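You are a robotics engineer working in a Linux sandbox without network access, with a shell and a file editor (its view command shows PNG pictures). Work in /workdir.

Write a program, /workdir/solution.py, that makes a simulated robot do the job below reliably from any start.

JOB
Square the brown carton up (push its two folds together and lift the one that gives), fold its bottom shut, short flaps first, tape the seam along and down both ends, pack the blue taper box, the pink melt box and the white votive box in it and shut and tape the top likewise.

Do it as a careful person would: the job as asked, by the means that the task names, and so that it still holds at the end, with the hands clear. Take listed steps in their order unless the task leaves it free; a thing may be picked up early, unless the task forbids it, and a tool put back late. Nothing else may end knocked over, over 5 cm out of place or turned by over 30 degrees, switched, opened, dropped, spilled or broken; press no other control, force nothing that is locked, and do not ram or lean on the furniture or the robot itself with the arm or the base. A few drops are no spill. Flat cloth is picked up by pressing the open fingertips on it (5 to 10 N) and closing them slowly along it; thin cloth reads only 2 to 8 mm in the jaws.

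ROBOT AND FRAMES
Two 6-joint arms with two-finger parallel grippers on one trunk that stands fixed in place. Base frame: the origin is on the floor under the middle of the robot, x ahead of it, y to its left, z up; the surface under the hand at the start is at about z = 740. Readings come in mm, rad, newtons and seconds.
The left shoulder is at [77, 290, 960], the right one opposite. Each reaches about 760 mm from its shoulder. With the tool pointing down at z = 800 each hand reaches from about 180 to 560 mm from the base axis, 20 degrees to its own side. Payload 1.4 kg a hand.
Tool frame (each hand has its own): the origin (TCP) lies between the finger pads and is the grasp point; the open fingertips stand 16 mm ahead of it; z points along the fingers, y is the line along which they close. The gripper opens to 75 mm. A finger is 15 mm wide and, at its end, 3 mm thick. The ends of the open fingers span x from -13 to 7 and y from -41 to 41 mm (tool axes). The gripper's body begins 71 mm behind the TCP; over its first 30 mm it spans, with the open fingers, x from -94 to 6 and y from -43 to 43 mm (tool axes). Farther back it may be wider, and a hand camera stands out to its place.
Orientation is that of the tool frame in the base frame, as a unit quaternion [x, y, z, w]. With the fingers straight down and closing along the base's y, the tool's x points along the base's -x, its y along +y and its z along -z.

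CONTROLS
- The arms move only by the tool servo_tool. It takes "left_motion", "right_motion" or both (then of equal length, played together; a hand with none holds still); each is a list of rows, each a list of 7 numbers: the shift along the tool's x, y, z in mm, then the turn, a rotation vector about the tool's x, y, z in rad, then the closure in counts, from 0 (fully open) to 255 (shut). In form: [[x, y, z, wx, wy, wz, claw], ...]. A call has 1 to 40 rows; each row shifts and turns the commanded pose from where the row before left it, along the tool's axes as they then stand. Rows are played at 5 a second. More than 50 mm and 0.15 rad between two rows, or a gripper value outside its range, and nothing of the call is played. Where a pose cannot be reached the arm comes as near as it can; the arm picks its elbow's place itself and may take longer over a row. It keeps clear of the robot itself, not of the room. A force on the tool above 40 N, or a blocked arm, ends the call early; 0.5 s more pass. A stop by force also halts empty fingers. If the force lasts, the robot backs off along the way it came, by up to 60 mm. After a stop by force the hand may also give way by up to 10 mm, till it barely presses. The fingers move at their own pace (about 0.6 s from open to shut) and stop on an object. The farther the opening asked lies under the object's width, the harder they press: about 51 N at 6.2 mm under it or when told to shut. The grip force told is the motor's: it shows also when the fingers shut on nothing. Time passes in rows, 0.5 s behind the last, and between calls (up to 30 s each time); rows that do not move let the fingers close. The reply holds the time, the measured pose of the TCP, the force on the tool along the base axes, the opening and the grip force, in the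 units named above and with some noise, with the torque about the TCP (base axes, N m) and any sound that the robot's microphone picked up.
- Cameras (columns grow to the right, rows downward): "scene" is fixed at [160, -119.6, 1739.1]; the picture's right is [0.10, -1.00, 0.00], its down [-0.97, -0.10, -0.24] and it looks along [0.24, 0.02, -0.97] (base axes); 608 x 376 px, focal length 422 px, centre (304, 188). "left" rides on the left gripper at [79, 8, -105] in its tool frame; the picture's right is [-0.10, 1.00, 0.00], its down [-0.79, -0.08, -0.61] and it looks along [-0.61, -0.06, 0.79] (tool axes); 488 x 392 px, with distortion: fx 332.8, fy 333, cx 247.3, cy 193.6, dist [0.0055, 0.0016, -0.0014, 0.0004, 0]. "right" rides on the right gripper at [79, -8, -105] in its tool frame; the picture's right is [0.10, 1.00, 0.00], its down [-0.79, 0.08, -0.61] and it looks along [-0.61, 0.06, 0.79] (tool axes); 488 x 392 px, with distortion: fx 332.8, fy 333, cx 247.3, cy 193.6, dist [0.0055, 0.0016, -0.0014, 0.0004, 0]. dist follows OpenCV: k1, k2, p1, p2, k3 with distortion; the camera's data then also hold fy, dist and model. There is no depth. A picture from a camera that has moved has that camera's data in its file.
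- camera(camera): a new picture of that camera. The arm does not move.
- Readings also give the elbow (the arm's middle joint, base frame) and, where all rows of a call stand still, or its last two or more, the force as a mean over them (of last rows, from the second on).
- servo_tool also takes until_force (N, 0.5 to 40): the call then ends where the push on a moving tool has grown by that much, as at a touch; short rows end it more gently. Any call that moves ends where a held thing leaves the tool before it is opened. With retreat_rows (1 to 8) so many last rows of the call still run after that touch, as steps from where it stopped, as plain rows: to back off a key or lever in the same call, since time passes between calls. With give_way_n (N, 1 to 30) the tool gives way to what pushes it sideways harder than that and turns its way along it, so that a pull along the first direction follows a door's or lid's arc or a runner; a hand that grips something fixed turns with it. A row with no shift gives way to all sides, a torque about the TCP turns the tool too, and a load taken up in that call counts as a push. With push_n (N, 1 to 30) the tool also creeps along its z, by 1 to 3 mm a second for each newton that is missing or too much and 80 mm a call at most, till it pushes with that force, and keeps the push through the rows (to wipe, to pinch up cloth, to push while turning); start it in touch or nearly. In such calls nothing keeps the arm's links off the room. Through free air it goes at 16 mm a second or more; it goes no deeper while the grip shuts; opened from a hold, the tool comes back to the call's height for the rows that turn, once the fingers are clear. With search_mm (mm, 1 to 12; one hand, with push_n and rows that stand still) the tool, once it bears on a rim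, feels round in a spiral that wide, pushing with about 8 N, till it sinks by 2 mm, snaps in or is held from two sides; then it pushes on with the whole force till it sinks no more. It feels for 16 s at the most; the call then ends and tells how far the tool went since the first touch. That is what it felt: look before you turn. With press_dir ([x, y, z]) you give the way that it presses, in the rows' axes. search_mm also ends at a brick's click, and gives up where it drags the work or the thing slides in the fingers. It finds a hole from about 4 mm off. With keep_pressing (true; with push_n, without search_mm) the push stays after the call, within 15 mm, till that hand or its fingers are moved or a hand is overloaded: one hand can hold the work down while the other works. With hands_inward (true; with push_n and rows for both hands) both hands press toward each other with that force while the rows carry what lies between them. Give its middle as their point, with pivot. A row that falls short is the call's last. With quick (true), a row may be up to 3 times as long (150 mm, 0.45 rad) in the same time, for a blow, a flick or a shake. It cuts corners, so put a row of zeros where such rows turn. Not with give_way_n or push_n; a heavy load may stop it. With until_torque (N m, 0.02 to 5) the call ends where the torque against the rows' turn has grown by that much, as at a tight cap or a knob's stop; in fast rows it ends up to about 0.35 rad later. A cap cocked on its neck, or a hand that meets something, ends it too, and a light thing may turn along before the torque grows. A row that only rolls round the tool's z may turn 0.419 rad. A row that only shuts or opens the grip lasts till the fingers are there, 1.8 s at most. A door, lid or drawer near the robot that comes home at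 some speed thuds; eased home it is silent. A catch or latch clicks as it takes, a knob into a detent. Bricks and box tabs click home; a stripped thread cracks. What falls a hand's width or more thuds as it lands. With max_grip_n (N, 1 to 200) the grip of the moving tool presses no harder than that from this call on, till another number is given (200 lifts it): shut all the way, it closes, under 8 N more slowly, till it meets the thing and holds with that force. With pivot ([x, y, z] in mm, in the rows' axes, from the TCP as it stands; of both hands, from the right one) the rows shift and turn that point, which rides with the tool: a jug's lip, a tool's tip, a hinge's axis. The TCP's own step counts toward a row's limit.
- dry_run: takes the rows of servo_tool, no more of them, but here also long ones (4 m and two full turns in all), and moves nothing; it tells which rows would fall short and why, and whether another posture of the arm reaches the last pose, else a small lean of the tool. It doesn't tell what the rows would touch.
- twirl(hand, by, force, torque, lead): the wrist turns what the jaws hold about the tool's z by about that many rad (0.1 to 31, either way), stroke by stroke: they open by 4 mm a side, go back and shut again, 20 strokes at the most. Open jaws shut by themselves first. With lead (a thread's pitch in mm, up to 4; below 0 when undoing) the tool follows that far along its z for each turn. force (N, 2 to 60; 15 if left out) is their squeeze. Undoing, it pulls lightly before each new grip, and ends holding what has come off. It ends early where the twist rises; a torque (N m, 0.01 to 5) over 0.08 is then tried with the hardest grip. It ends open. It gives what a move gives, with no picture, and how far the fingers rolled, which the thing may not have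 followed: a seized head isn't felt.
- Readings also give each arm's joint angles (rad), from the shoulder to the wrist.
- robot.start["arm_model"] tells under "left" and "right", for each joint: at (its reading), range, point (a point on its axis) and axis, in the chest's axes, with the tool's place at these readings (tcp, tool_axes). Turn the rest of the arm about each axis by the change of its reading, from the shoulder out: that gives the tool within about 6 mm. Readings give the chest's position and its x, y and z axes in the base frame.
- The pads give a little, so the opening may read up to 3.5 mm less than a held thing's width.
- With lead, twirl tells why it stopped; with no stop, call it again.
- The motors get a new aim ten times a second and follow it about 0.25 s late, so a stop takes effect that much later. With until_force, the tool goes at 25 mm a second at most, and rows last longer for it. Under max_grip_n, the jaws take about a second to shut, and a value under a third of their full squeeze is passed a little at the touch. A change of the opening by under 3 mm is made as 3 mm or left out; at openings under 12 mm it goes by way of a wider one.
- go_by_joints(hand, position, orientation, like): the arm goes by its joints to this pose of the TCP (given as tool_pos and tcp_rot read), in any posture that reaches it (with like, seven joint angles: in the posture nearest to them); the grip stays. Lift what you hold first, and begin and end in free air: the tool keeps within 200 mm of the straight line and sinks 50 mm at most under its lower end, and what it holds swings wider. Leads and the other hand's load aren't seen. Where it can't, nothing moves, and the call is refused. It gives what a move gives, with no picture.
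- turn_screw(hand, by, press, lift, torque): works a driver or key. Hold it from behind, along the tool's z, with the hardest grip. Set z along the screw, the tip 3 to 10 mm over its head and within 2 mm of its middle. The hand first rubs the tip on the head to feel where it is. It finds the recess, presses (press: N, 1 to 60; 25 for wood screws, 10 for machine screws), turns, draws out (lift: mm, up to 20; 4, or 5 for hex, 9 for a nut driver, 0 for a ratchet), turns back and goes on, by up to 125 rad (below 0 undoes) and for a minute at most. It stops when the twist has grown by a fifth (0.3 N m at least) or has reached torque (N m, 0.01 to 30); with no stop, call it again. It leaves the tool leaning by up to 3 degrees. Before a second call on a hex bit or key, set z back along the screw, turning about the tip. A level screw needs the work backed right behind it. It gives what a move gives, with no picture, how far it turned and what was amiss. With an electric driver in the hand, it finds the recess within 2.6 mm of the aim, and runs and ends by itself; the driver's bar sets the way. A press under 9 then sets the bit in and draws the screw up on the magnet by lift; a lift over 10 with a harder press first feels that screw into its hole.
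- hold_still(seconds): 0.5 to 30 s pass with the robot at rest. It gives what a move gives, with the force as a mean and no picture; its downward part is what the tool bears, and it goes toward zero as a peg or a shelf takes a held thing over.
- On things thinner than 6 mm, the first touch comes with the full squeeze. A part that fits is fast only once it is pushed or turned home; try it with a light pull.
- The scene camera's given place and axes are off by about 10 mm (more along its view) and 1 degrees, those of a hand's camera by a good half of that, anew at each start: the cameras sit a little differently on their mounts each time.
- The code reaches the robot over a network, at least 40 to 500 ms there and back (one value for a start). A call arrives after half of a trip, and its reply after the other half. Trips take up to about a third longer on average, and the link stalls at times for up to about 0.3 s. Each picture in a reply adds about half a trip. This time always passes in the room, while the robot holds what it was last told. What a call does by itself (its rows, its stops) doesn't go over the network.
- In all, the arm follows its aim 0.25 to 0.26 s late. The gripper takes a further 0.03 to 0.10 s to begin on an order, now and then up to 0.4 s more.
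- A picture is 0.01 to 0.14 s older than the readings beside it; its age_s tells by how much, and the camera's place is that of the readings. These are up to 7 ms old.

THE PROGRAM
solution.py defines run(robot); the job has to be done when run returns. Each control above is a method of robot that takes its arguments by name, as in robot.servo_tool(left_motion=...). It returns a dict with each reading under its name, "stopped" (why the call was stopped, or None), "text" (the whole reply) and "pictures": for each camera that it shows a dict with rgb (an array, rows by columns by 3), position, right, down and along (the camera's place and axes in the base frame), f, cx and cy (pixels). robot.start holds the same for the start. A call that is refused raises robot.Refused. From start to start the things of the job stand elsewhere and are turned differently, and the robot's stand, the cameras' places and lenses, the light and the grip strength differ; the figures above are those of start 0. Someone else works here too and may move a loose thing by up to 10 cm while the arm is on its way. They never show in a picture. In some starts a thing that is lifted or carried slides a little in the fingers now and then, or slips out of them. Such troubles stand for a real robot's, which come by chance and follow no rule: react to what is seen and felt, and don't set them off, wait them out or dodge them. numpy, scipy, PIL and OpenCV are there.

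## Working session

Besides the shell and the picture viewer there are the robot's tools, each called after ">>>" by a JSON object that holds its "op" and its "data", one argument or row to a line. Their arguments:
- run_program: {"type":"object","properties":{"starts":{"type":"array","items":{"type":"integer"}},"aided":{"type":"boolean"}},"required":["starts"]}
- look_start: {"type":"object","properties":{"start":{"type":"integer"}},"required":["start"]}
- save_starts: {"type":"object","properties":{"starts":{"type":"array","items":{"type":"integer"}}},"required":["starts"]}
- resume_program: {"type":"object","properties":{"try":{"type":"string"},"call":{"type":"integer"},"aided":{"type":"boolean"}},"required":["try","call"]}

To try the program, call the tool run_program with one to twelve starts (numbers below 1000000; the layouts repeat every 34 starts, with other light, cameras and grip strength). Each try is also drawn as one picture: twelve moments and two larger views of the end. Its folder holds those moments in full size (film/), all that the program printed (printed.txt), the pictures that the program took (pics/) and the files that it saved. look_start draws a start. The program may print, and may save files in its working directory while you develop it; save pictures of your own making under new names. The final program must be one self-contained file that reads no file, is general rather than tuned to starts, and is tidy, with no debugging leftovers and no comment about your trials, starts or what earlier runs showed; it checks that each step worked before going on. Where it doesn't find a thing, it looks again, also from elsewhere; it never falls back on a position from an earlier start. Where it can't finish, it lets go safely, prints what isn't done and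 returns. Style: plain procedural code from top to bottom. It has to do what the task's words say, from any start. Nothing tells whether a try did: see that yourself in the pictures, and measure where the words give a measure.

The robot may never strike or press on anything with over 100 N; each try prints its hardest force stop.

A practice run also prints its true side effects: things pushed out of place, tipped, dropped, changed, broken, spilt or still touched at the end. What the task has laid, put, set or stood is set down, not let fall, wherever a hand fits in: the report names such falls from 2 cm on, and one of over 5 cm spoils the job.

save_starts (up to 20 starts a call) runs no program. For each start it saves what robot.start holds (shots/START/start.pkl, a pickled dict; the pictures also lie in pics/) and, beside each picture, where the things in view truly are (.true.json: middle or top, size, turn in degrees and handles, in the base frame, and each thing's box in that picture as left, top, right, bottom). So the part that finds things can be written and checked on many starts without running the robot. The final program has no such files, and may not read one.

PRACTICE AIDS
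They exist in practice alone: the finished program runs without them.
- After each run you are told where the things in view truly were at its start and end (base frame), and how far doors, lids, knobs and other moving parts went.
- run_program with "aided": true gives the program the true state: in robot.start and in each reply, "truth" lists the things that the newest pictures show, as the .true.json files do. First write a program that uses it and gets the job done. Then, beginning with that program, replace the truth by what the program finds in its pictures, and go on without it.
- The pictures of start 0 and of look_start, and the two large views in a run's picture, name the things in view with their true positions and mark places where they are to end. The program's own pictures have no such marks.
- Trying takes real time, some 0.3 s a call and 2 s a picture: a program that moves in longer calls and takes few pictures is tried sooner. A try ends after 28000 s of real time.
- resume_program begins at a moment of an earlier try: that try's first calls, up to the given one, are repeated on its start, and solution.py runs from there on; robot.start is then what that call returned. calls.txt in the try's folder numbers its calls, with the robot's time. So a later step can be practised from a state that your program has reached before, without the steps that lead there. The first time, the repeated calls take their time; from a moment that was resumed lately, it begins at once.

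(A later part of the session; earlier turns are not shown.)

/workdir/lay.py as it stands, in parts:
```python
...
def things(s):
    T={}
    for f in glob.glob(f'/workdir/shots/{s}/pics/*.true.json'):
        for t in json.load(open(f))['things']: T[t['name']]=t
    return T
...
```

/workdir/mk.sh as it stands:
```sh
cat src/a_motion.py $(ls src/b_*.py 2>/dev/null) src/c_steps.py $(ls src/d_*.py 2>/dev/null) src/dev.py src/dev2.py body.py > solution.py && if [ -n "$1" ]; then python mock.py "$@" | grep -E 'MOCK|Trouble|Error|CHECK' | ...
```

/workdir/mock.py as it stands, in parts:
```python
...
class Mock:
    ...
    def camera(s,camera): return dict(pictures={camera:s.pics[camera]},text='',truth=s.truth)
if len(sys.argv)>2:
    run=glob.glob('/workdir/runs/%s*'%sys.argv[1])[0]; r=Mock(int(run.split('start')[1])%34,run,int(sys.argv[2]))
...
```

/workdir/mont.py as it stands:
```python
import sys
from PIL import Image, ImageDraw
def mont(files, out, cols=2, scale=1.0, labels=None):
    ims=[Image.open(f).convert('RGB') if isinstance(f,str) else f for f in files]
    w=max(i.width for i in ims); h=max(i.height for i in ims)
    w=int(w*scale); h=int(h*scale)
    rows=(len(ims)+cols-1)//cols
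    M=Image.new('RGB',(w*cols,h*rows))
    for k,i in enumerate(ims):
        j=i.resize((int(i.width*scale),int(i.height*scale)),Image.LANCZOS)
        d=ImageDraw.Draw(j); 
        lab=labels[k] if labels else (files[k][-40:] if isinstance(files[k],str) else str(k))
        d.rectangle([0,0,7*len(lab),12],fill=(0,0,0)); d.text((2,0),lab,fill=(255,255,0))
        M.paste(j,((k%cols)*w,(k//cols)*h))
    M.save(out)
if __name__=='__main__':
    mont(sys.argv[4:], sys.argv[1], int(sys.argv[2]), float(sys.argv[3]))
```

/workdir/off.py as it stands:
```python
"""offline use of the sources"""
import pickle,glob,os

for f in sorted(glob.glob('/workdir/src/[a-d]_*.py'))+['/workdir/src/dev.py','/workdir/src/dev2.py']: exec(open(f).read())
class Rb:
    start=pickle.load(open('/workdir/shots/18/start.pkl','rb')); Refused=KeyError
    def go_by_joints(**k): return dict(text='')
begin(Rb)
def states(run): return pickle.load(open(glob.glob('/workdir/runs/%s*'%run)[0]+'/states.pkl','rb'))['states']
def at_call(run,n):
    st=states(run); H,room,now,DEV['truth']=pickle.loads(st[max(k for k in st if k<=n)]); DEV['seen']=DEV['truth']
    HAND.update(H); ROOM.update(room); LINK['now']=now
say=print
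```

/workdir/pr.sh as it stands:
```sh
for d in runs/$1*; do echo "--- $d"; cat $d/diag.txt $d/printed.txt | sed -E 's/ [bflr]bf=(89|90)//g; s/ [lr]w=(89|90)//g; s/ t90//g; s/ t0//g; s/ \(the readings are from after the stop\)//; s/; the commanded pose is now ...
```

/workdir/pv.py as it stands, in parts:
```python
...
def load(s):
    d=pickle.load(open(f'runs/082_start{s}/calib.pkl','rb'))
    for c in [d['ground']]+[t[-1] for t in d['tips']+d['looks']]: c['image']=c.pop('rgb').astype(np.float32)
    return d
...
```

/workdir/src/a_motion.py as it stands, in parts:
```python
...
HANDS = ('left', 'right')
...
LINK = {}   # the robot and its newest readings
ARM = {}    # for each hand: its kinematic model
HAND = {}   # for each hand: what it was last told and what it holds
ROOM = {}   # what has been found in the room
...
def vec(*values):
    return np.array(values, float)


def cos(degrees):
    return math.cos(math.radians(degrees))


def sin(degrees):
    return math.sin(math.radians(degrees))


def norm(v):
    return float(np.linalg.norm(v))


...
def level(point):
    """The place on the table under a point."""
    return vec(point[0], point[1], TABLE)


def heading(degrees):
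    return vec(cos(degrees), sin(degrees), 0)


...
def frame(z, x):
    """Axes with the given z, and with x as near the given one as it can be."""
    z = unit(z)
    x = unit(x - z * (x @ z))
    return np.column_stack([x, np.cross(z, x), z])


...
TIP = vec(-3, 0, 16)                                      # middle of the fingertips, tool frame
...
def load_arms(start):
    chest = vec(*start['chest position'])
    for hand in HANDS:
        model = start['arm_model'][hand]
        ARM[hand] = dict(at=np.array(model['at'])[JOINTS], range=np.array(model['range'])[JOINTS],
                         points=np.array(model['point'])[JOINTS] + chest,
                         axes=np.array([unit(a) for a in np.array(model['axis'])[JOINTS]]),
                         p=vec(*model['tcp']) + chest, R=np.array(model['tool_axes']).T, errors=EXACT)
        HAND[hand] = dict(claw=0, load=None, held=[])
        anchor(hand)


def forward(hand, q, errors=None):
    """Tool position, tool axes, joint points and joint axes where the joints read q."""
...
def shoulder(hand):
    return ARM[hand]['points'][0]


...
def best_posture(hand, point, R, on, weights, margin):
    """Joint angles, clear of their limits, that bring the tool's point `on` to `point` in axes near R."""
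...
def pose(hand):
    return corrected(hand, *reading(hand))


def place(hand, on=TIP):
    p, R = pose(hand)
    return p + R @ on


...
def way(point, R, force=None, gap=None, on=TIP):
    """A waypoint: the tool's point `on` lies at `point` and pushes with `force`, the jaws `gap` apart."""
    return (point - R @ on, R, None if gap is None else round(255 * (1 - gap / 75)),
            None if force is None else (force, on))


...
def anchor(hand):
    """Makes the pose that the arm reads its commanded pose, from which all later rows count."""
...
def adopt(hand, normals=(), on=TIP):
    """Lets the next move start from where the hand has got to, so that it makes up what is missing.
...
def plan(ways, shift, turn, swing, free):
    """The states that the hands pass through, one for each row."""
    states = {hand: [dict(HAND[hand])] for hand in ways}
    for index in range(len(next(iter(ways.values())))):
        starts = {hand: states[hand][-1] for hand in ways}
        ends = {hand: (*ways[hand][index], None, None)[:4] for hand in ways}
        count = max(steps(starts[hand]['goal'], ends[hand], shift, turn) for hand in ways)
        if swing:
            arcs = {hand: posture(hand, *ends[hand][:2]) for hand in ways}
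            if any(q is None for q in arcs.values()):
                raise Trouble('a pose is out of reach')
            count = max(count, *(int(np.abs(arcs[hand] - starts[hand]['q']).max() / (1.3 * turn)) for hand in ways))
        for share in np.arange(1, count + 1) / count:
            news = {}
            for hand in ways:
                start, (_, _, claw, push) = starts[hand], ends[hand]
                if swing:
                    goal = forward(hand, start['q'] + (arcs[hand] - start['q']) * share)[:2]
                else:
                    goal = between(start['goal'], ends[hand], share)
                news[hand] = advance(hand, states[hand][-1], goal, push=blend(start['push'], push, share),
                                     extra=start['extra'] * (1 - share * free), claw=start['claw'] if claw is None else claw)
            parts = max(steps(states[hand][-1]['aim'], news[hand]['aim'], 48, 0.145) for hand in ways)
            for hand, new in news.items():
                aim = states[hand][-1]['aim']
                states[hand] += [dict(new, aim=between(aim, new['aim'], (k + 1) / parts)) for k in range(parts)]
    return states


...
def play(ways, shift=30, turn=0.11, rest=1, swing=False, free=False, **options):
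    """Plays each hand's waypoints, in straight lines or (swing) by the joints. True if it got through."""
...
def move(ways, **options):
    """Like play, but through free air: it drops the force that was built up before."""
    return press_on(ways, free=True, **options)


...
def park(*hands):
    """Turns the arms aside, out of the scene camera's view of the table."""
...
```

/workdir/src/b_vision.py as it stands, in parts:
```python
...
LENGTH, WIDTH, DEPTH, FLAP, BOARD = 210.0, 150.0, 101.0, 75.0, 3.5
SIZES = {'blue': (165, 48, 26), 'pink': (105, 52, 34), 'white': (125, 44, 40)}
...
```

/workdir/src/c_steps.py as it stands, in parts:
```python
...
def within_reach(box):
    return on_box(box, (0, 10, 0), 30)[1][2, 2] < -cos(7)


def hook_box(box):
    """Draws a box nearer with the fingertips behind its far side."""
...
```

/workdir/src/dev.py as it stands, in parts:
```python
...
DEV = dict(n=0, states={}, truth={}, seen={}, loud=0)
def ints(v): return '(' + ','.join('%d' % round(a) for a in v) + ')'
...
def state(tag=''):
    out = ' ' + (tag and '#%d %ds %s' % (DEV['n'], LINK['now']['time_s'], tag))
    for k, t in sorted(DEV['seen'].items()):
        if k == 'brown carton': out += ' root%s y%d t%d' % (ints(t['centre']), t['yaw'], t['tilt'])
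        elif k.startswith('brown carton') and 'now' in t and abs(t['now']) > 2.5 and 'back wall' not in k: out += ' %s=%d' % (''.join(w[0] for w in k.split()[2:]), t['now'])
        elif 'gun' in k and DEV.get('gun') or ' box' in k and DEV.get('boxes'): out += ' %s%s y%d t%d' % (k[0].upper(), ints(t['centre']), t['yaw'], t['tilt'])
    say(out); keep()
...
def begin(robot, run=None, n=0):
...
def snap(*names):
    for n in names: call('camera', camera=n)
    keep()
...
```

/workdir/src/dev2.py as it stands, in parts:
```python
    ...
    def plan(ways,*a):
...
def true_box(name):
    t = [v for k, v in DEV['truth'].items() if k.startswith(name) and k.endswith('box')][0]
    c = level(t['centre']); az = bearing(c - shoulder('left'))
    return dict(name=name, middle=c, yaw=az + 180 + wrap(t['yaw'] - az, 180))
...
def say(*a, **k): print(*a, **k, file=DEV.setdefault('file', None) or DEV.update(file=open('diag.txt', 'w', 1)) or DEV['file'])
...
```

```bash
cd /workdir; cat > t35.py <<'EOF'
exec(open('off.py').read())
run='087_start27'
ARM.update(pickle.load(open(glob.glob("runs/%s*"%run)[0]+"/states.pkl","rb"))["arm"])
at_call(run,92)
print(ARM['left']['errors'], ARM['right']['errors'])
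flat=ROOM['flat']; print(flat)
right, ahead = heading(flat['yaw']), heading(flat['yaw'] + 90)
tilt=30
pin = frame(right * sin(14) - Z * cos(tilt) + ahead * sin(tilt), ahead * 0.42 - right)
edge = flat['middle'] - right * 60 - ahead * (DEPTH / 2 + FLAP); edge[2]=place('left')[2]
print(HAND['left']['trail'],np.degrees(HAND['left']['extra']), HAND['left']['goal'][0]+HAND['left']['goal'][1]@TIP)
st=plan(dict(left=[way(edge - ahead * 6, pin, -Z), way(edge, pin, ahead * 3.5 - Z / 2)]),4,0.11,False,False)['left']
for s in st: print(s['aim'][0]+s['aim'][1]@TIP, np.degrees(s['told']), s['trail'], np.degrees(s['extra']))
EOF
python t35.py; grep -n "^9[2-4] " runs/087_start27/calls.txt; python mont.py view/m.png 2 1 runs/087_start27/film/08_289s.png runs/087_start27/film/09_357s.png
```

```text
[ 1.   0.9 -0.  -1.6  2.4 -1.8 -3.5 -0.1  2.4 -2.7  2.5  1.4 -0.3 -0.1  0.1] [ -0.2   0.3   0.2  -3.3  -1.   -1.  -12.7  -1.8   0.5   0.3  -1.5  -5.4  -0.6  -0.7  -0.3]
{'middle': array([ 459.5, -135. ,  740. ]), 'yaw': np.float64(-93.9), 'open': np.float64(3.0)}
[-0.8  1.   0.1 -1.   0.9  0.4] [ 0.   0.9  0.  -2.1  0.   0. ] [313.7 -55.7 743. ]
[317.2 -49.5 725.6] [ 64.8  42.2 114.7  -1.6 106.7 -52.9] [-0.8  1.   0.1 -1.   0.9  0.4] [ 0.   0.9  0.  -2.1  0.   0. ]
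[321.3 -60.4 727.4] [ 64.4  42.6 113.4  -2.1 105.  -54.6] [-1.   1.  -1.  -1.  -0.5 -1. ] [ 0.   0.9  0.  -2.1  0.   0. ]
[323.5 -63.3 726.3] [ 64.   43.  112.9  -2.5 104.4 -55. ] [-1.  1. -1. -1. -1. -1.] [ 0.   0.9  0.  -2.1  0.   0. ]
[327.  -65.2 725.7] [ 63.7  43.4 112.5  -3.  104.2 -55.4] [-1.  1. -1. -1. -1. -1.] [ 0.   0.9  0.  -2.1  0.   0. ]
[330.4 -67.1 725.3] [ 63.4  43.9 112.1  -3.4 104.1 -55.8] [-1.  1. -1. -1. -1. -1.] [ 0.   0.9  0.  -2.1  0.   0. ]
[333.9 -69.  724.8] [ 63.1  44.3 111.6  -3.9 104.  -56.1] [-1.  1. -1. -1. -1. -1.] [ 0.   0.9  0.  -2.1  0.   0. ]
[337.3 -70.9 724.3] [ 62.8  44.7 111.1  -4.3 103.8 -56.5] [-1.  1. -1. -1. -1. -1.] [ 0.   0.9  0.  -2.1  0.   0. ]
[348.5 -69.4 729.1] [ 61.9  44.7 110.4  -4.3 105.  -57.2] [-1.   1.  -1.  -0.1 -1.  -1. ] [ 0.   0.9  0.  -2.1  0.   0. ]
[359.3 -67.3 733.8] [ 61.   44.7 109.6  -4.2 106.  -57.9] [-1.   1.  -1.   0.8 -1.  -1. ] [ 0.   0.9  0.  -2.1  0.   0. ]
92:92 280.2 s servo_tool
93:93 283.1 s servo_tool
94:94 284.3 s go_by_joints
```

View /workdir/view/m.png

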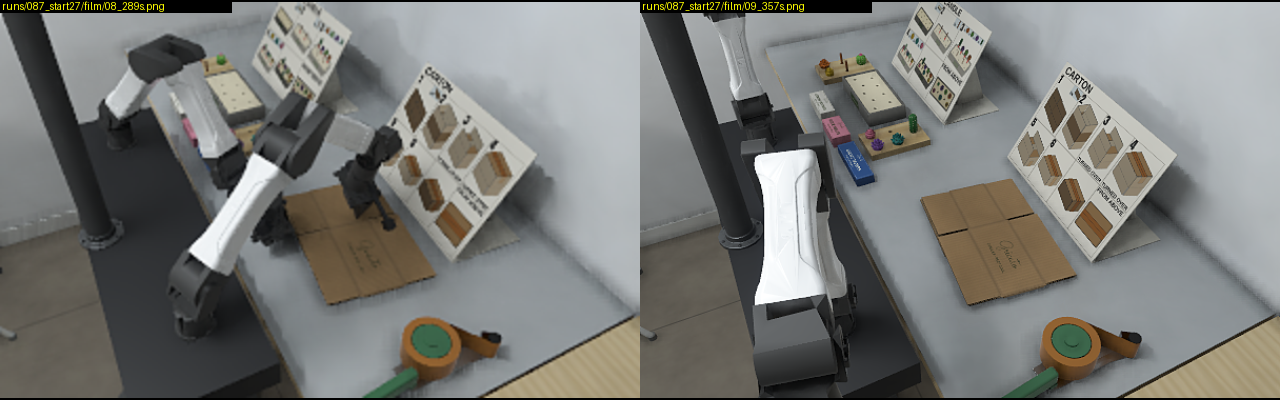

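```bash
cd /workdir; python - <<'EOF'
import re
s=open('src/a_motion.py').read()
s=s.replace("""            for hand in ways:
                anchor(hand)
            return False""","""            for hand in HANDS:
                anchor(hand)
            return False""")
open('src/a_motion.py','w').write(s)
EOF
cat > body.py <<'EOF'
def body(robot):
    begin(robot, '087_start27', 92)
    flat = ROOM['flat']; right, ahead = heading(flat['yaw']), heading(flat['yaw'] + 90)
    pin = frame(right * sin(14) - Z * cos(30) + ahead * sin(30), ahead * 0.42 - right)
    edge = flat['middle'] - right * 60 - ahead * (DEPTH / 2 + FLAP); edge[2] = place('left')[2]
    def show(t): d = place('left') - edge; say(t, vec(d @ ahead, d @ right, d[2]), ints(LINK['now']['left_ft_force']), ints(LINK['now']['right_ft_force']))
    adopt('left', [Z]); show('start')
    for a in (-14, -10, -7, -4, -2, 0, 2, 4, 6, 8):
        play(dict(left=[way(edge + ahead * a, pin, -Z)]), shift=2); show(a)
    for up in range(1, 10):
        play(dict(left=[way(edge + ahead * 8 + Z * up, pin, -Z * max(0, 1 - up / 2))]), shift=2); show(('up', up))
    snap('left', 'scene')
EOF
sh mk.sh
```

```text
(no output)
```

>>> {"op": "resume_program", "data": {
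  "try": "087_start27",
  "call": 92,
  "aided": true
}}

```text
start 27: the program ran to its end; ended at 311 s after 21 calls; force stops 0; side effects: carton left is still touched; carton front bottom is still touched; picture: runs/088_start27/film.png
truly, at the start (base frame, mm): brown carton middle [419.0, -142.0, 742.0], turned -98.0 degrees; blue taper box middle [575.0, 157.0, 753.0], turned -87.0 degrees; brown carton inside top [374.0, -136.0, 818.0], turned -98.0 degrees; pink melt box middle [394.0, 100.0, 757.0], turned 163.0 degrees; white votive box middle [275.0, 197.0, 760.0], turned 97.0 degrees; brown carton left bottom flap middle [338.0, -101.0, 748.0], turned to 0.0 degrees (shut 90.0, open 0.0); brown carton front bottom flap middle [330.0, -130.0, 742.0], turned to 0.0 degrees (shut 90.0, open 0.0); brown carton left wall middle [422.0, -112.0, 748.0], turned to 2.0 degrees (shut 90.0, open 0.0); brown carton back bottom flap middle [311.0, -279.0, 751.0], turned to 0.0 degrees (shut 90.0, open 0.0); pink wax bloom middle [348.0, 344.0, 766.0], turned 95.0 degrees; brown carton back wall middle [399.0, -290.0, 751.0], turned to 178.0 degrees (shut 90.0, open 0.0); brown carton right bottom flap middle [311.0, -309.0, 744.0], turned to -0.0 degrees (shut 90.0, open 0.0); brown carton left top flap middle [507.0, -123.0, 748.0], turned to 0.0 degrees (shut 90.0, open 0.0); purple wax rosette middle [348.0, 286.0, 766.0], turned 132.0 degrees; brown carton front top flap middle [507.0, -153.0, 742.0], turned to 0.0 degrees (shut 90.0, open 0.0); concrete candle trough middle [428.0, 540.0, 763.0], turned -90.0 degrees
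truly, at the end (base frame, mm): brown carton middle [467.0, -61.0, 742.0], turned -93.0 degrees; blue taper box middle [272.0, 256.0, 753.0], turned -90.0 degrees; brown carton inside top [423.0, -58.0, 818.0], turned -93.0 degrees; pink melt box middle [270.0, 415.0, 757.0], turned -90.0 degrees; white votive box middle [270.0, 552.0, 760.0], turned -90.0 degrees; brown carton front bottom flap middle [379.0, -56.0, 742.0], turned to 0.0 degrees (shut 90.0, open 0.0); brown carton left bottom flap middle [384.0, -26.0, 748.0], turned to 0.0 degrees (shut 90.0, open 0.0); brown carton front top flap middle [556.0, -66.0, 742.0], turned to 0.1 degrees (shut 90.0, open 0.0); brown carton left wall middle [469.0, -31.0, 748.0], turned to 2.0 degrees (shut 90.0, open 0.0); brown carton left top flap middle [554.0, -36.0, 748.0], turned to 0.0 degrees (shut 90.0, open 0.0); brown carton back wall middle [458.0, -211.0, 751.0], turned to 178.0 degrees (shut 90.0, open 0.0); brown carton back top flap middle [547.0, -216.0, 751.0], turned to 0.0 degrees (shut 90.0, open 0.0); brown carton back bottom flap middle [370.0, -205.0, 751.0], turned to 0.0 degrees (shut 90.0, open 0.0); brown carton right wall middle [457.0, -241.0, 744.0], turned to 2.0 degrees (shut 90.0, open 0.0); brown carton right bottom flap middle [372.0, -236.0, 744.0], turned to -0.0 degrees (shut 90.0, open 0.0); carton leaflet middle [743.0, -105.0, 873.0], turned -94.0 degrees
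truly, parts that move: brown carton left bottom flap turns from 90 (shut) to 0 (open) degrees: 0 at the start, 0 to 0 on the way, 0 at the end; brown carton front bottom flap turns from 90 (shut) to 0 (open) degrees: 0 at the start, 0 to 0.1 on the way, 0 at the end; brown carton left wall turns from 90 (shut) to 0 (open) degrees: 2 at the start, 2 to 2 on the way, 2 at the end; brown carton back bottom flap turns from 90 (shut) to 0 (open) degrees: 0 at the start, 0 to 0 on the way, 0 at the end; brown carton back wall turns from 90 (shut) to 0 (open) degrees: 178 at the start, 178 to 178 on the way, 178 at the end; brown carton right bottom flap turns from 90 (shut) to 0 (open) degrees: -0 at the start, -0 to -0 on the way, -0 at the end; brown carton left top flap turns from 90 (shut) to 0 (open) degrees: 0 at the start, 0 to 0 on the way, 0 at the end; brown carton front top flap turns from 90 (shut) to 0 (open) degrees: 0 at the start, 0 to 0.1 on the way, 0.1 at the end
```

```bash
cd /workdir; sh pr.sh 088
```

```text
--- runs/088_start27
start [-25.6  -9.3   0. ] (-3,1,7) (0,1,22)
-14 [-22.2  -4.1  -0.8] (-9,7,10) (0,1,23)
-10 [-20.6  -2.6  -0.8] (-9,6,12) (0,0,24)
-7 [-18.2  -0.7  -0.7] (-10,7,10) (0,0,24)
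-4 [-16.8  -0.3  -0.8] (-10,6,10) (0,1,23)
-2 [-15.2   0.5  -0.8] (-10,5,11) (-1,0,23)
0 [-12.8   1.7  -0.6] (-12,6,12) (-1,2,23)
2 [-11.6   2.4  -0.7] (-9,5,11) (-1,0,23)
4 [-9.3  3.5 -0.4] (-9,4,10) (0,1,24)
6 [-6.2  4.3 -0.6] (-5,3,4) (-2,1,25)
8 [-4.6  4.7 -0.6] (-7,4,7) (-1,0,23)
('up', 1) [-1.9  4.8  0.6] (-7,3,3) (-1,1,24)
('up', 2) [-1.7  4.8  1.1] (-5,1,0) (-1,0,24)
('up', 3) [-1.6  4.8  1.1] (-5,0,1) (0,0,23)
('up', 4) [-1.5  4.8  1.2] (-5,0,1) (-1,-1,23)
('up', 5) [-1.5  4.8  1.3] (-5,0,0) (-1,0,23)
('up', 6) [-1.5  4.8  1.3] (-5,-1,-1) (-1,1,22)
('up', 7) [-1.5  4.9  1.5] (-4,0,-2) (-1,0,24)
('up', 8) [-1.5  4.9  1.6] (-5,-1,-2) (-1,0,22)
('up', 9) [-1.5  4.9  1.6] (-4,-1,-2) (-1,0,23)
```

```bash
cd /workdir; for d in runs/08[0-8]*; do echo $d $(stat -c %y $d/solution.py | cut -c12-19) $(stat -c %y $d/film.png | cut -c12-19) $(tail -1 $d/calls.txt | cut -c1-30) pics $(ls $d/pics | grep -c png); done; uptime; nproc
```

```text
runs/080_start28 08:23:25 00:00:00 626 1251.2 s servo_tool pics 13
runs/082_start0 08:48:08 00:00:00 43 126.0 s camera pics 23
runs/082_start12 08:47:32 00:00:00 43 120.0 s camera pics 23
runs/082_start19 08:48:48 00:00:00 43 122.2 s camera pics 23
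runs/082_start2 08:47:31 00:00:00 43 122.4 s camera pics 23
runs/082_start20 08:48:52 00:00:00 43 129.5 s camera pics 23
runs/082_start22 08:48:07 00:00:00 43 98.1 s camera pics 23
runs/082_start23 08:48:09 00:00:00 43 127.4 s camera pics 23
runs/082_start25 08:48:48 00:00:00 43 104.2 s camera pics 23
runs/082_start26 08:48:10 00:00:00 43 124.8 s camera pics 23
runs/082_start27 08:47:32 00:00:00 43 120.2 s camera pics 23
runs/082_start4 08:48:51 00:00:00 43 124.4 s camera pics 23
runs/082_start46 08:47:31 00:00:00 43 102.9 s camera pics 23
runs/083_start2 09:07:46 00:00:00 27 70.8 s camera pics 17
runs/083_start20 09:07:48 00:00:00 27 71.3 s camera pics 17
runs/083_start28 09:07:46 00:00:00 28 71.5 s camera pics 18
runs/083_start4 09:07:46 00:00:00 27 67.1 s camera pics 17
runs/084_start2 09:12:02 00:00:00 53 99.8 s camera pics 31
runs/084_start20 09:12:02 00:00:00 57 109.2 s camera pics 35
runs/084_start4 09:12:02 00:00:00 57 110.9 s camera pics 34
runs/085_start12 09:32:26 00:00:00 52 141.7 s servo_tool pics 19
runs/085_start23 09:32:24 00:00:00 75 199.1 s servo_tool pics 23
runs/085_start31 09:32:23 00:00:00 48 157.8 s servo_tool pics 17
runs/085_start46 09:32:25 00:00:00 54 149.9 s servo_tool pics 19
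runs/085_start5 09:33:06 00:00:00 41 146.9 s servo_tool pics 17
runs/085_start8 09:33:05 00:00:00 41 129.5 s servo_tool pics 17
runs/086_start12 09:39:34 00:00:00 162 255.9 s servo_tool pics 3
runs/086_start5 09:39:32 00:00:00 162 312.4 s servo_tool pics 3
runs/087_start12 09:57:54 00:00:00 61 141.9 s servo_tool pics 26
runs/087_start23 09:57:52 00:00:00 144 414.3 s servo_tool pics 32
runs/087_start27 09:57:53 00:00:00 168 513.5 s servo_tool pics 32
runs/087_start4 09:57:53 00:00:00 72 173.8 s servo_tool pics 28
runs/087_start7 09:58:39 00:00:00 64 152.4 s servo_tool pics 26
runs/088_start27 10:15:54 00:00:00 113 310.1 s camera pics 2
 10:23:45 up  9:09,  0 users,  load average: 0.00, 0.01, 0.06
2
```

```bash
cd /workdir; ls -l --time-style=full-iso runs/088_start27 runs/087_start27 | cut -c24-
```

```text
t    3619 1970-01-01 00:00:00.000000000 +0000 calls.txt
t    2208 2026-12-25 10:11:27.825646025 +0000 diag.txt
t    4096 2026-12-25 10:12:05.557644331 +0000 film
t 1557263 1970-01-01 00:00:00.000000000 +0000 film.png
t     165 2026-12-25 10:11:34.482035804 +0000 marks.json
t    4096 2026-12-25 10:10:44.429458159 +0000 pics
t     112 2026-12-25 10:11:34.457645727 +0000 printed.txt
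t 9737449 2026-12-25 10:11:34.469645727 +0000 shots.pkl
t   81014 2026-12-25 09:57:53.864264078 +0000 solution.py
t 1511659 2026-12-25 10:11:34.461173143 +0000 states.pkl



t    2350 1970-01-01 00:00:00.000000000 +0000 calls.txt
t     880 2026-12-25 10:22:43.634415193 +0000 diag.txt
t    4096 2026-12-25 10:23:29.473613617 +0000 film
t 1560889 1970-01-01 00:00:00.000000000 +0000 film.png
t       2 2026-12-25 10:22:48.557249294 +0000 marks.json
t    4096 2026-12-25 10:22:48.546105637 +0000 pics
t       0 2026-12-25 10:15:54.865634033 +0000 printed.txt
t       5 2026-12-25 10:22:48.557180524 +0000 shots.pkl
t   81468 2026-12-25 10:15:54.337185133 +0000 solution.py
t 1047192 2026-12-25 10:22:48.556615724 +0000 states.pkl
```

```bash
cd /workdir; for r in 087_start27 087_start23; do for f in runs/$r/pics/*.png; do echo -n "$(basename $f .png | cut -c1-5) $(stat -c %y $f | cut -c15-19); "; done; echo; grep camera runs/$r/calls.txt | awk '{printf "%s:%d ",$1,$2}'; echo; done; for d in runs/079* runs/080* runs/060* runs/061* runs/074*; do echo $d $(stat -c %y $d/solution.py | cut -c12-19) $(stat -c %y $d/states.pkl | cut -c12-19) $(tail -1 $d/calls.txt | cut -c1-30); done
```

```text
000_l 00:00; 000_r 00:00; 000_s 00:00; 006_s 00:00; 007_s 00:00; 011_l 00:00; 014_l 00:00; 017_l 00:00; 019_l 00:00; 022_l 00:00; 024_l 00:00; 030_r 00:00; 033_r 00:00; 040_r 00:00; 043_r 00:00; 045_r 00:00; 048_r 00:00; 051_s 00:00; 054_s 00:00; 055_s 00:00; 056_s 00:00; 057_s 00:00; 058_s 00:00; 059_s 00:00; 062_l 00:00; 075_l 00:00; 088_l 00:00; 101_s 00:00; 112_s 00:00; 153_s 00:00; 171_s 00:00; 189_s 00:00; 
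5:11 6:12 9:28 11:31 13:38 15:42 17:48 19:53 23:73 25:77 30:94 32:98 34:102 36:105 38:113 40:122 41:123 42:124 43:125 44:125 45:126 47:134 57:163 67:193 78:224 87:257 123:356 139:414 155:472 
000_l 00:00; 000_r 00:00; 000_s 00:00; 006_s 00:00; 007_s 00:00; 011_l 00:00; 014_l 00:00; 016_l 00:00; 019_l 00:00; 021_l 00:00; 024_l 00:00; 030_r 00:00; 033_r 00:00; 035_r 00:00; 039_r 00:00; 042_r 00:00; 044_r 00:00; 047_s 00:00; 050_s 00:00; 051_s 00:00; 052_s 00:00; 053_s 00:00; 054_s 00:00; 055_s 00:00; 058_l 00:00; 071_l 00:00; 083_l 00:00; 097_s 00:00; 111_s 00:00; 129_s 00:00; 148_s 00:00; 165_s 00:00; 
5:9 6:10 9:24 11:26 13:29 15:34 17:38 19:42 23:62 25:65 27:68 30:80 32:83 34:86 36:92 38:100 39:101 40:101 41:101 42:102 43:102 45:109 55:135 65:159 76:184 87:220 102:268 118:321 133:376 
runs/079_start28 08:15:03 08:19:20 548 1100.8 s hold_still
runs/080_start28 08:23:25 08:35:24 626 1251.2 s servo_tool
runs/060_start18 06:10:51 06:13:26 54 151.9 s hold_still
runs/060_start28 06:10:51 06:17:20 147 335.0 s hold_still
runs/060_start31 06:10:51 06:17:36 148 346.6 s hold_still
runs/061_start18 06:22:15 06:24:59 54 130.8 s hold_still
runs/061_start5 06:22:15 06:25:24 57 162.6 s servo_tool
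runs/061_start7 06:22:16 06:22:24 3 6.6 s camera
runs/074_start28 07:43:18 07:44:58 275 583.0 s hold_still
```

```bash
cd /workdir; for d in runs/05[5-9]* runs/06* runs/07* runs/080* runs/085* runs/087*; do a=$(stat -c %Y $d/solution.py); b=$(stat -c %Y $d/states.pkl 2>/dev/null || echo $a); echo $(basename $d) real $((b-a)) $(tail -1 $d/calls.txt | cut -d' ' -f1,2) "|" $(head -1 $d/printed.txt | cut -c1-70) $(grep -o "begin(robot, '[0-9_a-z]*', [0-9]*" $d/solution.py); done
```

```text
055_start18 real 169 43 110.5 | #12 33s dragged root(450,-42,742) y-91 t0
055_start28 real 176 43 106.1 | #12 32s dragged root(459,-33,742) y-90 t0
055_start31 real 167 43 107.8 | #12 34s dragged root(453,-33,742) y-88 t0
056_start18 real 162 34 104.5 | #2 5s start root(428,-55,742) y-90 t0
057_start18 real 462 116 289.6 | #2 5s start root(428,-55,742) y-90 t0
058_start18 real 452 120 303.8 | #2 5s start root(428,-55,742) y-90 t0
059_start18 real 316 107 257.4 | #65 170s near end root(555,-127,866) y142 t90 bbf=-9 lw=80 rbf=38 rw= begin(robot, '058', 51
060_start18 real 155 54 151.9 | #1 1s == s_drag root(428,-55,742) y-90 t0
060_start28 real 389 147 335.0 | #1 1s == s_drag root(408,-63,742) y-90 t0
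060_start31 real 405 148 346.6 | #1 1s == s_drag root(337,-21,742) y-83 t0
061_start18 real 164 54 130.8 | #1 1s == s_drag root(428,-55,742) y-90 t0
061_start5 real 189 57 162.6 | #1 1s == s_drag root(428,-58,742) y-73 t0
061_start7 real 8 3 6.6 | #1 1s == s_drag root(474,-61,742) y-79 t0
062_start28 real 521 216 468.0 | resumed (np.float64(0.0), '060_start28', 's_long', 107)
063_start28 real 401 234 519.5 | resumed (np.float64(2.0), '062_start28', 'end', 216)
064_start28 real 358 223 487.7 | #205 (99, 13, 40, 0, 4) (98,-4,6) begin(robot, '062', 204
065_start28 real 82 228 504.1 | #205 (99, 13, 40, 0, 4) (99,-4,6) begin(robot, '062', 204
066_start28 real 95 241 536.0 | #241 535s (25, 70) root(462,-53,866) y149 t90 bbf=90 fbf=90 lbf=90 rb begin(robot, '063', 234
067_start28 real 93 271 578.4 | (424,-24,801) (373,-167,813) #242 537s (25, 72, 0.5) root(463,-34,866) begin(robot, '063', 234
068_start28 real 71 271 577.4 | (423,-27,815) (376,-167,824) (10,7,-2) (-6,-9,1) #242 537s (25, 81, 0. begin(robot, '063', 234
069_start28 real 126 290 601.4 | (466,-39,819) (365,-198,833) (6,-1,-2) (0,-2,2) #239 532s at root(460, begin(robot, '063', 234
070_start28 real 280 378 726.0 | slow (-11,-86,-50) (11,86,-50) begin(robot, '069', 290
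071_start28 real 83 332 656.1 | at (494,3,885) (470,-181,888) (9,0,-4) (3,-3,-2) (-12,-98,-16) (12, begin(robot, '069', 290
072_start28 real 99 276 584.3 | #246 540s aligned root(480,21,866) y180 t90 bbf=89 fbf=90 lbf=90 rbf= begin(robot, '063', 234
073_start28 real 80 278 588.0 | #246 540s aligned root(476,21,866) y180 t90 bbf=89 fbf=90 lbf=90 rbf= begin(robot, '063', 234
074_start28 real 100 275 583.0 | #247 542s aligned root(459,31,866) y178 t90 bbf=89 fbf=90 lbf=90 rbf= begin(robot, '063', 234
075_start28 real 246 327 696.4 | #288 608s == carried B(382,196,753) y-5 t0 root(386,51,792) y52 t90 P begin(robot, '074', 275
076_start28 real 71 308 652.3 | #288 607s == carried B(382,196,753) y-5 t0 root(361,21,792) y52 t90 P begin(robot, '074', 275
077_start28 real 286 407 827.8 | pink clear 51.9967825036083 begin(robot, '074', 275
078_start28 real 444 547 1110.4 | contents [('b', '(-1,18,747,774,2,180)'), ('p', '(-49,-4,773,808,- begin(robot, '077', 407
079_start28 real 257 548 1100.8 | contents [('p', '(-48,-4,773,807,-84,0)'), ('w', '(9,2,773,813,-89 begin(robot, '078', 435
080_start28 real 719 626 1251.2 | #554 1110s == taken root(392,-163,792) y145 t90 btf=90 fbf=90 ftf=90 begin(robot, '079', 548
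085_start12 real 204 52 141.7 | calib 0.9230769230769231 [138, 102, 115, 105, 130, 88, 67, 91, 61, 11,
085_start23 real 286 75 199.1 | calib 1.0 [162, 54, 81, 77, 66, 106, 94, 95, 65, 94, 94, 100, 56] [-0.
085_start31 real 228 48 157.8 | #24 right hand out of reach, approached as far as the arm can: row
085_start46 real 217 54 149.9 | #23 right hand out of reach, approached as far as the arm can: row
085_start5 real 186 41 146.9 | calib 0.9230769230769231 [184, 59, 103, 80, 74, 106, 80, 22, 67, 94, 6
085_start8 real 180 41 129.5 | calib 1.0 [172, 55, 74, 49, 105, 71, 56, 48, 52, 94, 81, 80, 57] [ 0.9
087_start12 real 279 61 141.9 | route:417 <- travel:440 <- hook_box:1205 <- take_box:1222 <- clear_box
087_start23 real 705 144 414.3 | open_carton:1448 <- s_open:1630 <- stages:1523 <- body:1632 <- run:153
087_start27 real 821 168 513.5 | open_carton:1448 <- s_open:1630 <- stages:1523 <- body:1632 <- run:153
087_start4 real 327 72 173.8 | route:417 <- travel:440 <- hook_box:1205 <- take_box:1222 <- clear_box
087_start7 real 275 64 152.4 | route:417 <- travel:440 <- hook_box:1205 <- take_box:1222 <- clear_box
```

```bash
cd /workdir
cat > body.py <<'EOF'
def body(robot):
    begin(robot, '087_start27', 92)
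    flat = ROOM['flat']; right, ahead = heading(flat['yaw']), heading(flat['yaw'] + 90)
    pin = frame(right * sin(14) - Z * cos(30) + ahead * sin(30), ahead * 0.42 - right)
    edge = flat['middle'] - right * 60 - ahead * (DEPTH / 2 + FLAP); edge[2] = 740
    def show(t): d = place('left') - edge; say(t, vec(d @ ahead, d @ right, d[2]), ints(LINK['now']['left_ft_force']), end=' | ')
    def L(*a): return dict(left=[way(*a)])
    move(L(edge - ahead * 16 + Z * 12, pin)); show('air')
    for z in (3, 0, -2, -4): move(L(edge - ahead * 16 + Z * z, pin), shift=3); show(z)
    say()
    for h in (0, 1.5, 3, 4.5, 6):
        move(L(edge - ahead * 16 + Z * (h + 6), pin), shift=5)
        move(L(edge - ahead * 12 + Z * h, pin), shift=4); show('h%.1f' % h)
        play(L(edge + ahead * 3 + Z * h, pin), shift=2); show('+3')
        play(L(edge + ahead * 9 + Z * h, pin), shift=2); show('+9')
        play(dict(left=[way(edge + ahead * 6 + Z * h, pin, ahead * push - Z * force) for push, force in ((2, 3), (3, 7), (2.5, 13))]), shift=3); show('pressed')
        move(L(edge - ahead * 4 + Z * (h + 10), pin), shift=5, rest=0)
        say()
    snap('scene'); state()
EOF
sh mk.sh
```

```text
(no output)
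```

>>> {"op": "resume_program", "data": {
  "try": "087_start27",
  "call": 92,
  "aided": true
}}

```text
start 27: the program ran to its end; ended at 348 s after 36 calls; force stops 0; side effects: carton left is still touched; picture: runs/089_start27/film.png
truly, at the start (base frame, mm): brown carton middle [419.0, -142.0, 742.0], turned -98.0 degrees; blue taper box middle [575.0, 157.0, 753.0], turned -87.0 degrees; brown carton inside top [374.0, -136.0, 818.0], turned -98.0 degrees; pink melt box middle [394.0, 100.0, 757.0], turned 163.0 degrees; white votive box middle [275.0, 197.0, 760.0], turned 97.0 degrees; brown carton left bottom flap middle [338.0, -101.0, 748.0], turned to 0.0 degrees (shut 90.0, open 0.0); brown carton front bottom flap middle [330.0, -130.0, 742.0], turned to 0.0 degrees (shut 90.0, open 0.0); brown carton left wall middle [422.0, -112.0, 748.0], turned to 2.0 degrees (shut 90.0, open 0.0); brown carton back bottom flap middle [311.0, -279.0, 751.0], turned to 0.0 degrees (shut 90.0, open 0.0); pink wax bloom middle [348.0, 344.0, 766.0], turned 95.0 degrees; brown carton back wall middle [399.0, -290.0, 751.0], turned to 178.0 degrees (shut 90.0, open 0.0); brown carton right bottom flap middle [311.0, -309.0, 744.0], turned to -0.0 degrees (shut 90.0, open 0.0); brown carton left top flap middle [507.0, -123.0, 748.0], turned to 0.0 degrees (shut 90.0, open 0.0); purple wax rosette middle [348.0, 286.0, 766.0], turned 132.0 degrees; brown carton front top flap middle [507.0, -153.0, 742.0], turned to 0.0 degrees (shut 90.0, open 0.0); concrete candle trough middle [428.0, 540.0, 763.0], turned -90.0 degrees
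truly, at the end (base frame, mm): brown carton middle [469.0, -61.0, 742.0], turned -93.0 degrees; blue taper box middle [272.0, 256.0, 753.0], turned -90.0 degrees; brown carton inside top [425.0, -59.0, 818.0], turned -93.0 degrees; pink melt box middle [270.0, 415.0, 757.0], turned -90.0 degrees; brown carton front top flap middle [558.0, -66.0, 742.0], turned to 0.1 degrees (shut 90.0, open 0.0); brown carton front bottom flap middle [380.0, -56.0, 742.0], turned to 0.0 degrees (shut 90.0, open 0.0); brown carton left wall middle [471.0, -31.0, 748.0], turned to 2.0 degrees (shut 90.0, open 0.0); brown carton left top flap middle [556.0, -36.0, 748.0], turned to 0.0 degrees (shut 90.0, open 0.0); brown carton left bottom flap middle [386.0, -27.0, 749.0], turned to -0.5 degrees (shut 90.0, open 0.0); brown carton back wall middle [461.0, -211.0, 751.0], turned to 178.0 degrees (shut 90.0, open 0.0); brown carton back top flap middle [549.0, -216.0, 751.0], turned to 0.0 degrees (shut 90.0, open 0.0); brown carton back bottom flap middle [372.0, -206.0, 751.0], turned to 0.0 degrees (shut 90.0, open 0.0); brown carton right wall middle [459.0, -241.0, 744.0], turned to 2.0 degrees (shut 90.0, open 0.0); brown carton right bottom flap middle [374.0, -236.0, 744.0], turned to -0.0 degrees (shut 90.0, open 0.0); carton leaflet middle [743.0, -105.0, 873.0], turned -94.0 degrees; purple wax rosette middle [348.0, 286.0, 766.0], turned 132.0 degrees
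truly, parts that move: brown carton left bottom flap turns from 90 (shut) to 0 (open) degrees: 0 at the start, -0.5 to 0.4 on the way, -0.5 at the end; brown carton front bottom flap turns from 90 (shut) to 0 (open) degrees: 0 at the start, -0.1 to 0.1 on the way, 0 at the end; brown carton left wall turns from 90 (shut) to 0 (open) degrees: 2 at the start, 2 to 2 on the way, 2 at the end; brown carton back bottom flap turns from 90 (shut) to 0 (open) degrees: 0 at the start, 0 to 0 on the way, 0 at the end; brown carton back wall turns from 90 (shut) to 0 (open) degrees: 178 at the start, 178 to 178 on the way, 178 at the end; brown carton right bottom flap turns from 90 (shut) to 0 (open) degrees: -0 at the start, -0 to -0 on the way, -0 at the end; brown carton left top flap turns from 90 (shut) to 0 (open) degrees: 0 at the start, 0 to 0 on the way, 0 at the end; brown carton front top flap turns from 90 (shut) to 0 (open) degrees: 0 at the start, 0 to 0.1 on the way, 0.1 at the end
```

```bash
cd /workdir; W=400 sh pr.sh 089
```

```text
--- runs/089_start27
air [-12.1  -1.   15. ] (-1,0,-4) | 3 [-15.   -0.6   5.3] (1,-1,3) | 0 [-14.5   1.1   3.1] (-1,5,2) | -2 [-14.1   1.3   1. ] (-2,3,2) | -4 [-14.1   1.8  -0.6] (-2,2,4) | 
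h0.0 [-10.5   0.8   4.5] (-3,3,2) | +3 [-0.7 -0.6  1.5] (-4,4,3) | +9 [ 0.  -0.9  1. ] (-7,4,5) | pressed [-1.8 -1.2 -0.5] (0,-2,9) | 
h1.5 [-11.6  -0.5   4. ] (-2,4,2) | +3 [ 1.6 -0.5  2.1] (-3,4,3) | +9 [ 2.4 -0.6  1.3] (-5,5,3) | pressed [ 0.9 -1.3 -0.6] (-1,-2,11) | 
h3.0 [-10.9  -2.2   6.1] (-2,4,2) | +3 [1.  0.2 3.2] (-3,4,1) | +9 [ 2.3 -0.1  1.6] (-4,4,2) | pressed [ 0.9 -0.9 -0.1] (0,-3,9) | 
h4.5 [-11.4  -1.1   5.4] (-2,5,2) | +3 [ 0.9 -0.1  5.6] (-3,5,2) | +9 [ 2.  -0.9  2.4] (-3,3,2) | pressed [ 0.1 -2.6 -0. ] (1,-3,7) | 
h6.0 [-9.8  1.1  8.5] (-2,4,2) | +3 [ 1.9 -0.1  7.7] (-3,3,2) | +9 [ 2.7 -0.5  7.2] (-5,5,5) | pressed [ 0.3 -1.4  5.2] (0,-2,9) | 
  root(469,-61,742) y-93
```

```bash
cd /workdir
python - <<'EOF'
s=open('mock.py').read()
a=s.index("if len(sys.argv)>2:")
open('mocklib.py','w').write(s[:a])
EOF
cat > t36.py <<'EOF'
import os; os.environ['MOCK']='1'
exec(open('off.py').read())
import mocklib, lay
say=lambda *a,**k:None
for s in range(34):
    T=lay.things(s)
    r=mocklib.Mock(s); begin(r); DEV['truth']=DEV['seen']={t['name']:t for t in r.truth}
    b=[t for k,t in T.items() if 'leaflet' in k]
    for n in SIZES:
        try: box=true_box(n)
        except IndexError: continue
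        if not within_reach(box):
            dx,dy=0,0
            ROOM.update(front=300,left=259); park()
            try: hook_box(box); res='ok'
            except Trouble as e: res='FAIL'
            print(s,n,ints([*box['middle'][:2],box['yaw']]),'r%d'%norm(box['middle']-level(shoulder('left'))),res,ints(place('left')),'%d'%math.degrees(math.acos(-pose('left')[1][2,2])))
EOF
python t36.py; cat lay.py | head -30
```

```text
CHECK #3 apart 473 shelf 65 margin -5 hook_box:352
CHECK #4 apart 453 shelf 54 margin -8 hook_box:353
0 white (562,83,116) r546 ok (507,82,840) 4
CHECK #3 apart 474 shelf 63 margin -4 hook_box:352
CHECK #4 apart 452 shelf 52 margin -8 hook_box:353
2 white (641,47,152) r633 ok (575,42,840) 21
CHECK #3 apart 478 shelf 64 margin -5 hook_box:352
CHECK #4 apart 469 shelf 53 margin -9 hook_box:353
3 white (612,90,90) r590 ok (559,90,840) 14
4 white (728,294,238) r668 FAIL (60,598,1026) 20
CHECK #3 apart 491 shelf 63 margin -5 hook_box:352
CHECK #4 apart 480 shelf 53 margin -8 hook_box:353
6 white (631,120,120) r598 ok (577,110,840) 16
7 blue (721,151,238) r677 FAIL (60,598,1026) 20
CHECK #3 apart 492 shelf 62 margin -5 hook_box:352
CHECK #4 apart 475 shelf 51 margin -8 hook_box:353
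9 blue (640,112,161) r609 ok (579,95,826) 17
CHECK #5 apart 475 shelf 72 margin -3 park:455
9 white (683,4,182) r689 FAIL (60,599,1026) 20
CHECK #3 apart 494 shelf 63 margin -3 hook_box:352
CHECK #4 apart 486 shelf 52 margin -8 hook_box:353
10 white (613,126,191) r579 ok (600,124,840) 20
CHECK #3 apart 463 shelf 61 margin -4 hook_box:352
CHECK #4 apart 465 shelf 50 margin -8 hook_box:353
11 blue (622,74,212) r605 ok (564,86,826) 14
CHECK #5 apart 467 shelf 72 margin -3 park:455
CHECK #6 apart 419 shelf 62 margin -2 hook_box:352
CHECK #7 apart 416 shelf 50 margin -8 hook_box:353
11 white (620,-39,181) r654 ok (572,1,840) 25
12 white (702,-30,204) r721 FAIL (60,598,1026) 20
13 white (700,106,105) r668 FAIL (60,598,1026) 19
CHECK #3 apart 491 shelf 63 margin -2 hook_box:352
CHECK #4 apart 489 shelf 51 margin -8 hook_box:353
14 white (672,132,241) r634 ok (615,128,840) 22
CHECK #3 apart 472 shelf 64 margin -5 hook_box:352
CHECK #4 apart 459 shelf 53 margin -8 hook_box:353
15 white (553,79,182) r540 ok (540,79,840) 11
CHECK #3 apart 480 shelf 65 margin -5 hook_box:352
CHECK #4 apart 458 shelf 54 margin -8 hook_box:353
16 white (601,84,150) r582 ok (539,74,840) 11
CHECK #3 apart 486 shelf 64 margin -5 hook_box:352
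CHECK #4 apart 476 shelf 53 margin -11 hook_box:353
17 white (614,112,106) r585 ok (561,105,840) 13
CHECK #3 apart 500 shelf 64 margin -5 hook_box:352
CHECK #4 apart 495 shelf 53 margin -8 hook_box:353
18 white (628,174,250) r581 ok (572,159,840) 12
CHECK #3 apart 450 shelf 65 margin -5 hook_box:352
CHECK #4 apart 441 shelf 54 margin -8 hook_box:353
19 white (546,51,79) r546 ok (495,64,840) 4
20 white (672,-43,108) r701 FAIL (60,598,1026) 20
CHECK #3 apart 464 shelf 65 margin -5 hook_box:352
CHECK #4 apart 439 shelf 54 margin -8 hook_box:353
21 white (563,58,142) r558 ok (500,58,840) 5
CHECK #3 apart 477 shelf 66 margin -4 hook_box:352
CHECK #4 apart 448 shelf 56 margin -6 hook_box:353
23 white (541,98,142) r521 ok (483,87,840) 0
CHECK #3 apart 478 shelf 64 margin -5 hook_box:352
CHECK #4 apart 471 shelf 53 margin -8 hook_box:353
24 white (602,99,79) r578 ok (548,98,840) 11
CHECK #3 apart 511 shelf 64 margin -5 hook_box:352
CHECK #4 apart 501 shelf 53 margin -8 hook_box:353
25 white (659,198,167) r607 ok (607,166,840) 19
CHECK #3 apart 424 shelf 64 margin -5 hook_box:352
CHECK #4 apart 421 shelf 53 margin -8 hook_box:353
29 pink (549,22,188) r562 ok (498,52,834) 5
CHECK #5 apart 469 shelf 75 margin 1 park:455
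29 white (740,101,195) r708 FAIL (60,598,1026) 20
CHECK #3 apart 438 shelf 64 margin -4 hook_box:352
CHECK #4 apart 433 shelf 53 margin -8 hook_box:353
30 white (541,23,160) r554 ok (529,27,840) 14
CHECK #3 apart 489 shelf 64 margin -5 hook_box:352
CHECK #4 apart 479 shelf 52 margin -8 hook_box:353
31 white (623,120,107) r590 ok (570,112,840) 14
CHECK #3 apart 494 shelf 63 margin -4 hook_box:352
CHECK #4 apart 479 shelf 51 margin -8 hook_box:353
32 pink (662,111,155) r631 ok (603,98,834) 22
CHECK #3 apart 428 shelf 63 margin -4 hook_box:352
CHECK #4 apart 426 shelf 52 margin -8 hook_box:353
33 white (543,4,152) r566 ok (532,10,840) 17
import json,glob,numpy as np
def things(s):
    T={}
    for f in glob.glob(f'/workdir/shots/{s}/pics/*.true.json'):
        for t in json.load(open(f))['things']: T[t['name']]=t
    return T
REF={'purple wax rosette':(348,286),'teal wax rosette':(408,286),'pink wax bloom':(348,344),'plant board':(408,315),'green tape gun':(412,-493),'carton leaflet':(767,-180),'tall wax cactus':(468,315)}
def shift(T):
    for k,v in REF.items():
        if k in T: return np.array(T[k]['centre'][:2])-v
if __name__=='__main__':
  for s in range(34):
    T=things(s); d=shift(T)
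    f=lambda n: '%4d %4d %4d'%(*T[n]['centre'][:2],T[n]['yaw']) if n in T else '   -    -    -'
    print('%2d'%s,'d',d if d is None else '%4d %4d'%tuple(d),'| C',f('brown carton'),'| B',f('blue taper box'),'| P',f('pink melt box'),'| W',f('white votive box'),'| G',f('green tape gun'))
  names={}
  for s in range(34):
    T=things(s); d=shift(T)
    for k,t in T.items():
        if 'brown' not in k and ' box' not in k and 'centre' in t and d is not None: names.setdefault(k,[]).append([*(np.array(t['centre'][:2])-d),t['centre'][2],t.get('yaw',0),*t.get('size',[0,0,0])])
  for k,v in names.items(): print(k,len(v),np.min(v,0),np.max(v,0)[:4])
```

```bash
cd /workdir; cat > t37.py <<'EOF'
exec(open('off.py').read())
for mg in (5,12,16):
  for z in (20,85):
    out=''
    for r in range(520,800,20):
        o=heading(-20); p=level(shoulder('left'))+o*r+Z*z
        q=best_posture('left',p,frame(-Z,-o),TIP,(0.25,0.25,0.25),mg); P,R=forward('left',q)[:2]
        out+=' %d:%d/%.0f'%(r,math.degrees(math.acos(-R[2,2])),norm(P+R@TIP-p))
    print(mg,z,out)
print(np.degrees(ARM['left']['range']))
EOF
python t37.py
```

```text
5 20  520:6/0 540:10/0 560:15/0 580:19/0 600:24/0 620:28/0 640:33/0 660:37/0 680:42/0 700:48/0 720:54/1 740:61/1 760:71/1 780:82/11
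5 85  520:9/0 540:13/0 560:17/0 580:22/0 600:26/0 620:30/0 640:35/0 660:39/0 680:44/0 700:49/0 720:54/0 740:61/1 760:68/1 780:79/2
12 20  520:7/0 540:11/0 560:16/0 580:20/0 600:24/0 620:29/0 640:33/0 660:38/0 680:43/0 700:49/0 720:55/1 740:62/1 760:73/2 780:82/14
12 85  520:10/0 540:14/0 560:18/0 580:22/0 600:27/0 620:31/0 640:35/0 660:40/0 680:45/0 700:50/0 720:55/1 740:62/1 760:70/1 780:82/3
16 20  520:7/0 540:12/0 560:16/0 580:20/0 600:25/0 620:29/0 640:34/0 660:39/0 680:44/0 700:49/0 720:56/1 740:63/1 760:74/2 780:83/17
16 85  520:10/0 540:15/0 560:19/0 580:23/0 600:27/0 620:31/0 640:36/0 660:41/0 680:45/0 700:50/0 720:56/1 740:63/1 760:71/1 780:83/4
[[-148.  173.]
 [ -88.  118.]
 [   2.  175.]
 [ -88.   88.]
 [   2.  178.]
 [-118.  118.]]
```

```bash
cd /workdir; ls runs/080_start28/pics/*.png runs/065_start28/pics/*.png | xargs -n1 basename | tr '\n' ' '; python mont.py view/m.png 3 1 $(ls runs/080_start28/pics/*.png | tail -4) $(ls runs/065_start28/pics/*.png | tail -2)
```

```text
247_scene.png 249_left.png 255_left.png 258_left.png 259_scene.png 269_scene.png 272_left.png 620_right.png 626_left.png 627_scene.png 639_left.png 645_left.png 656_left.png 657_scene.png 661_left.png 662_scene.png 669_left.png 686_scene.png 689_left.png 692_right.png 
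```

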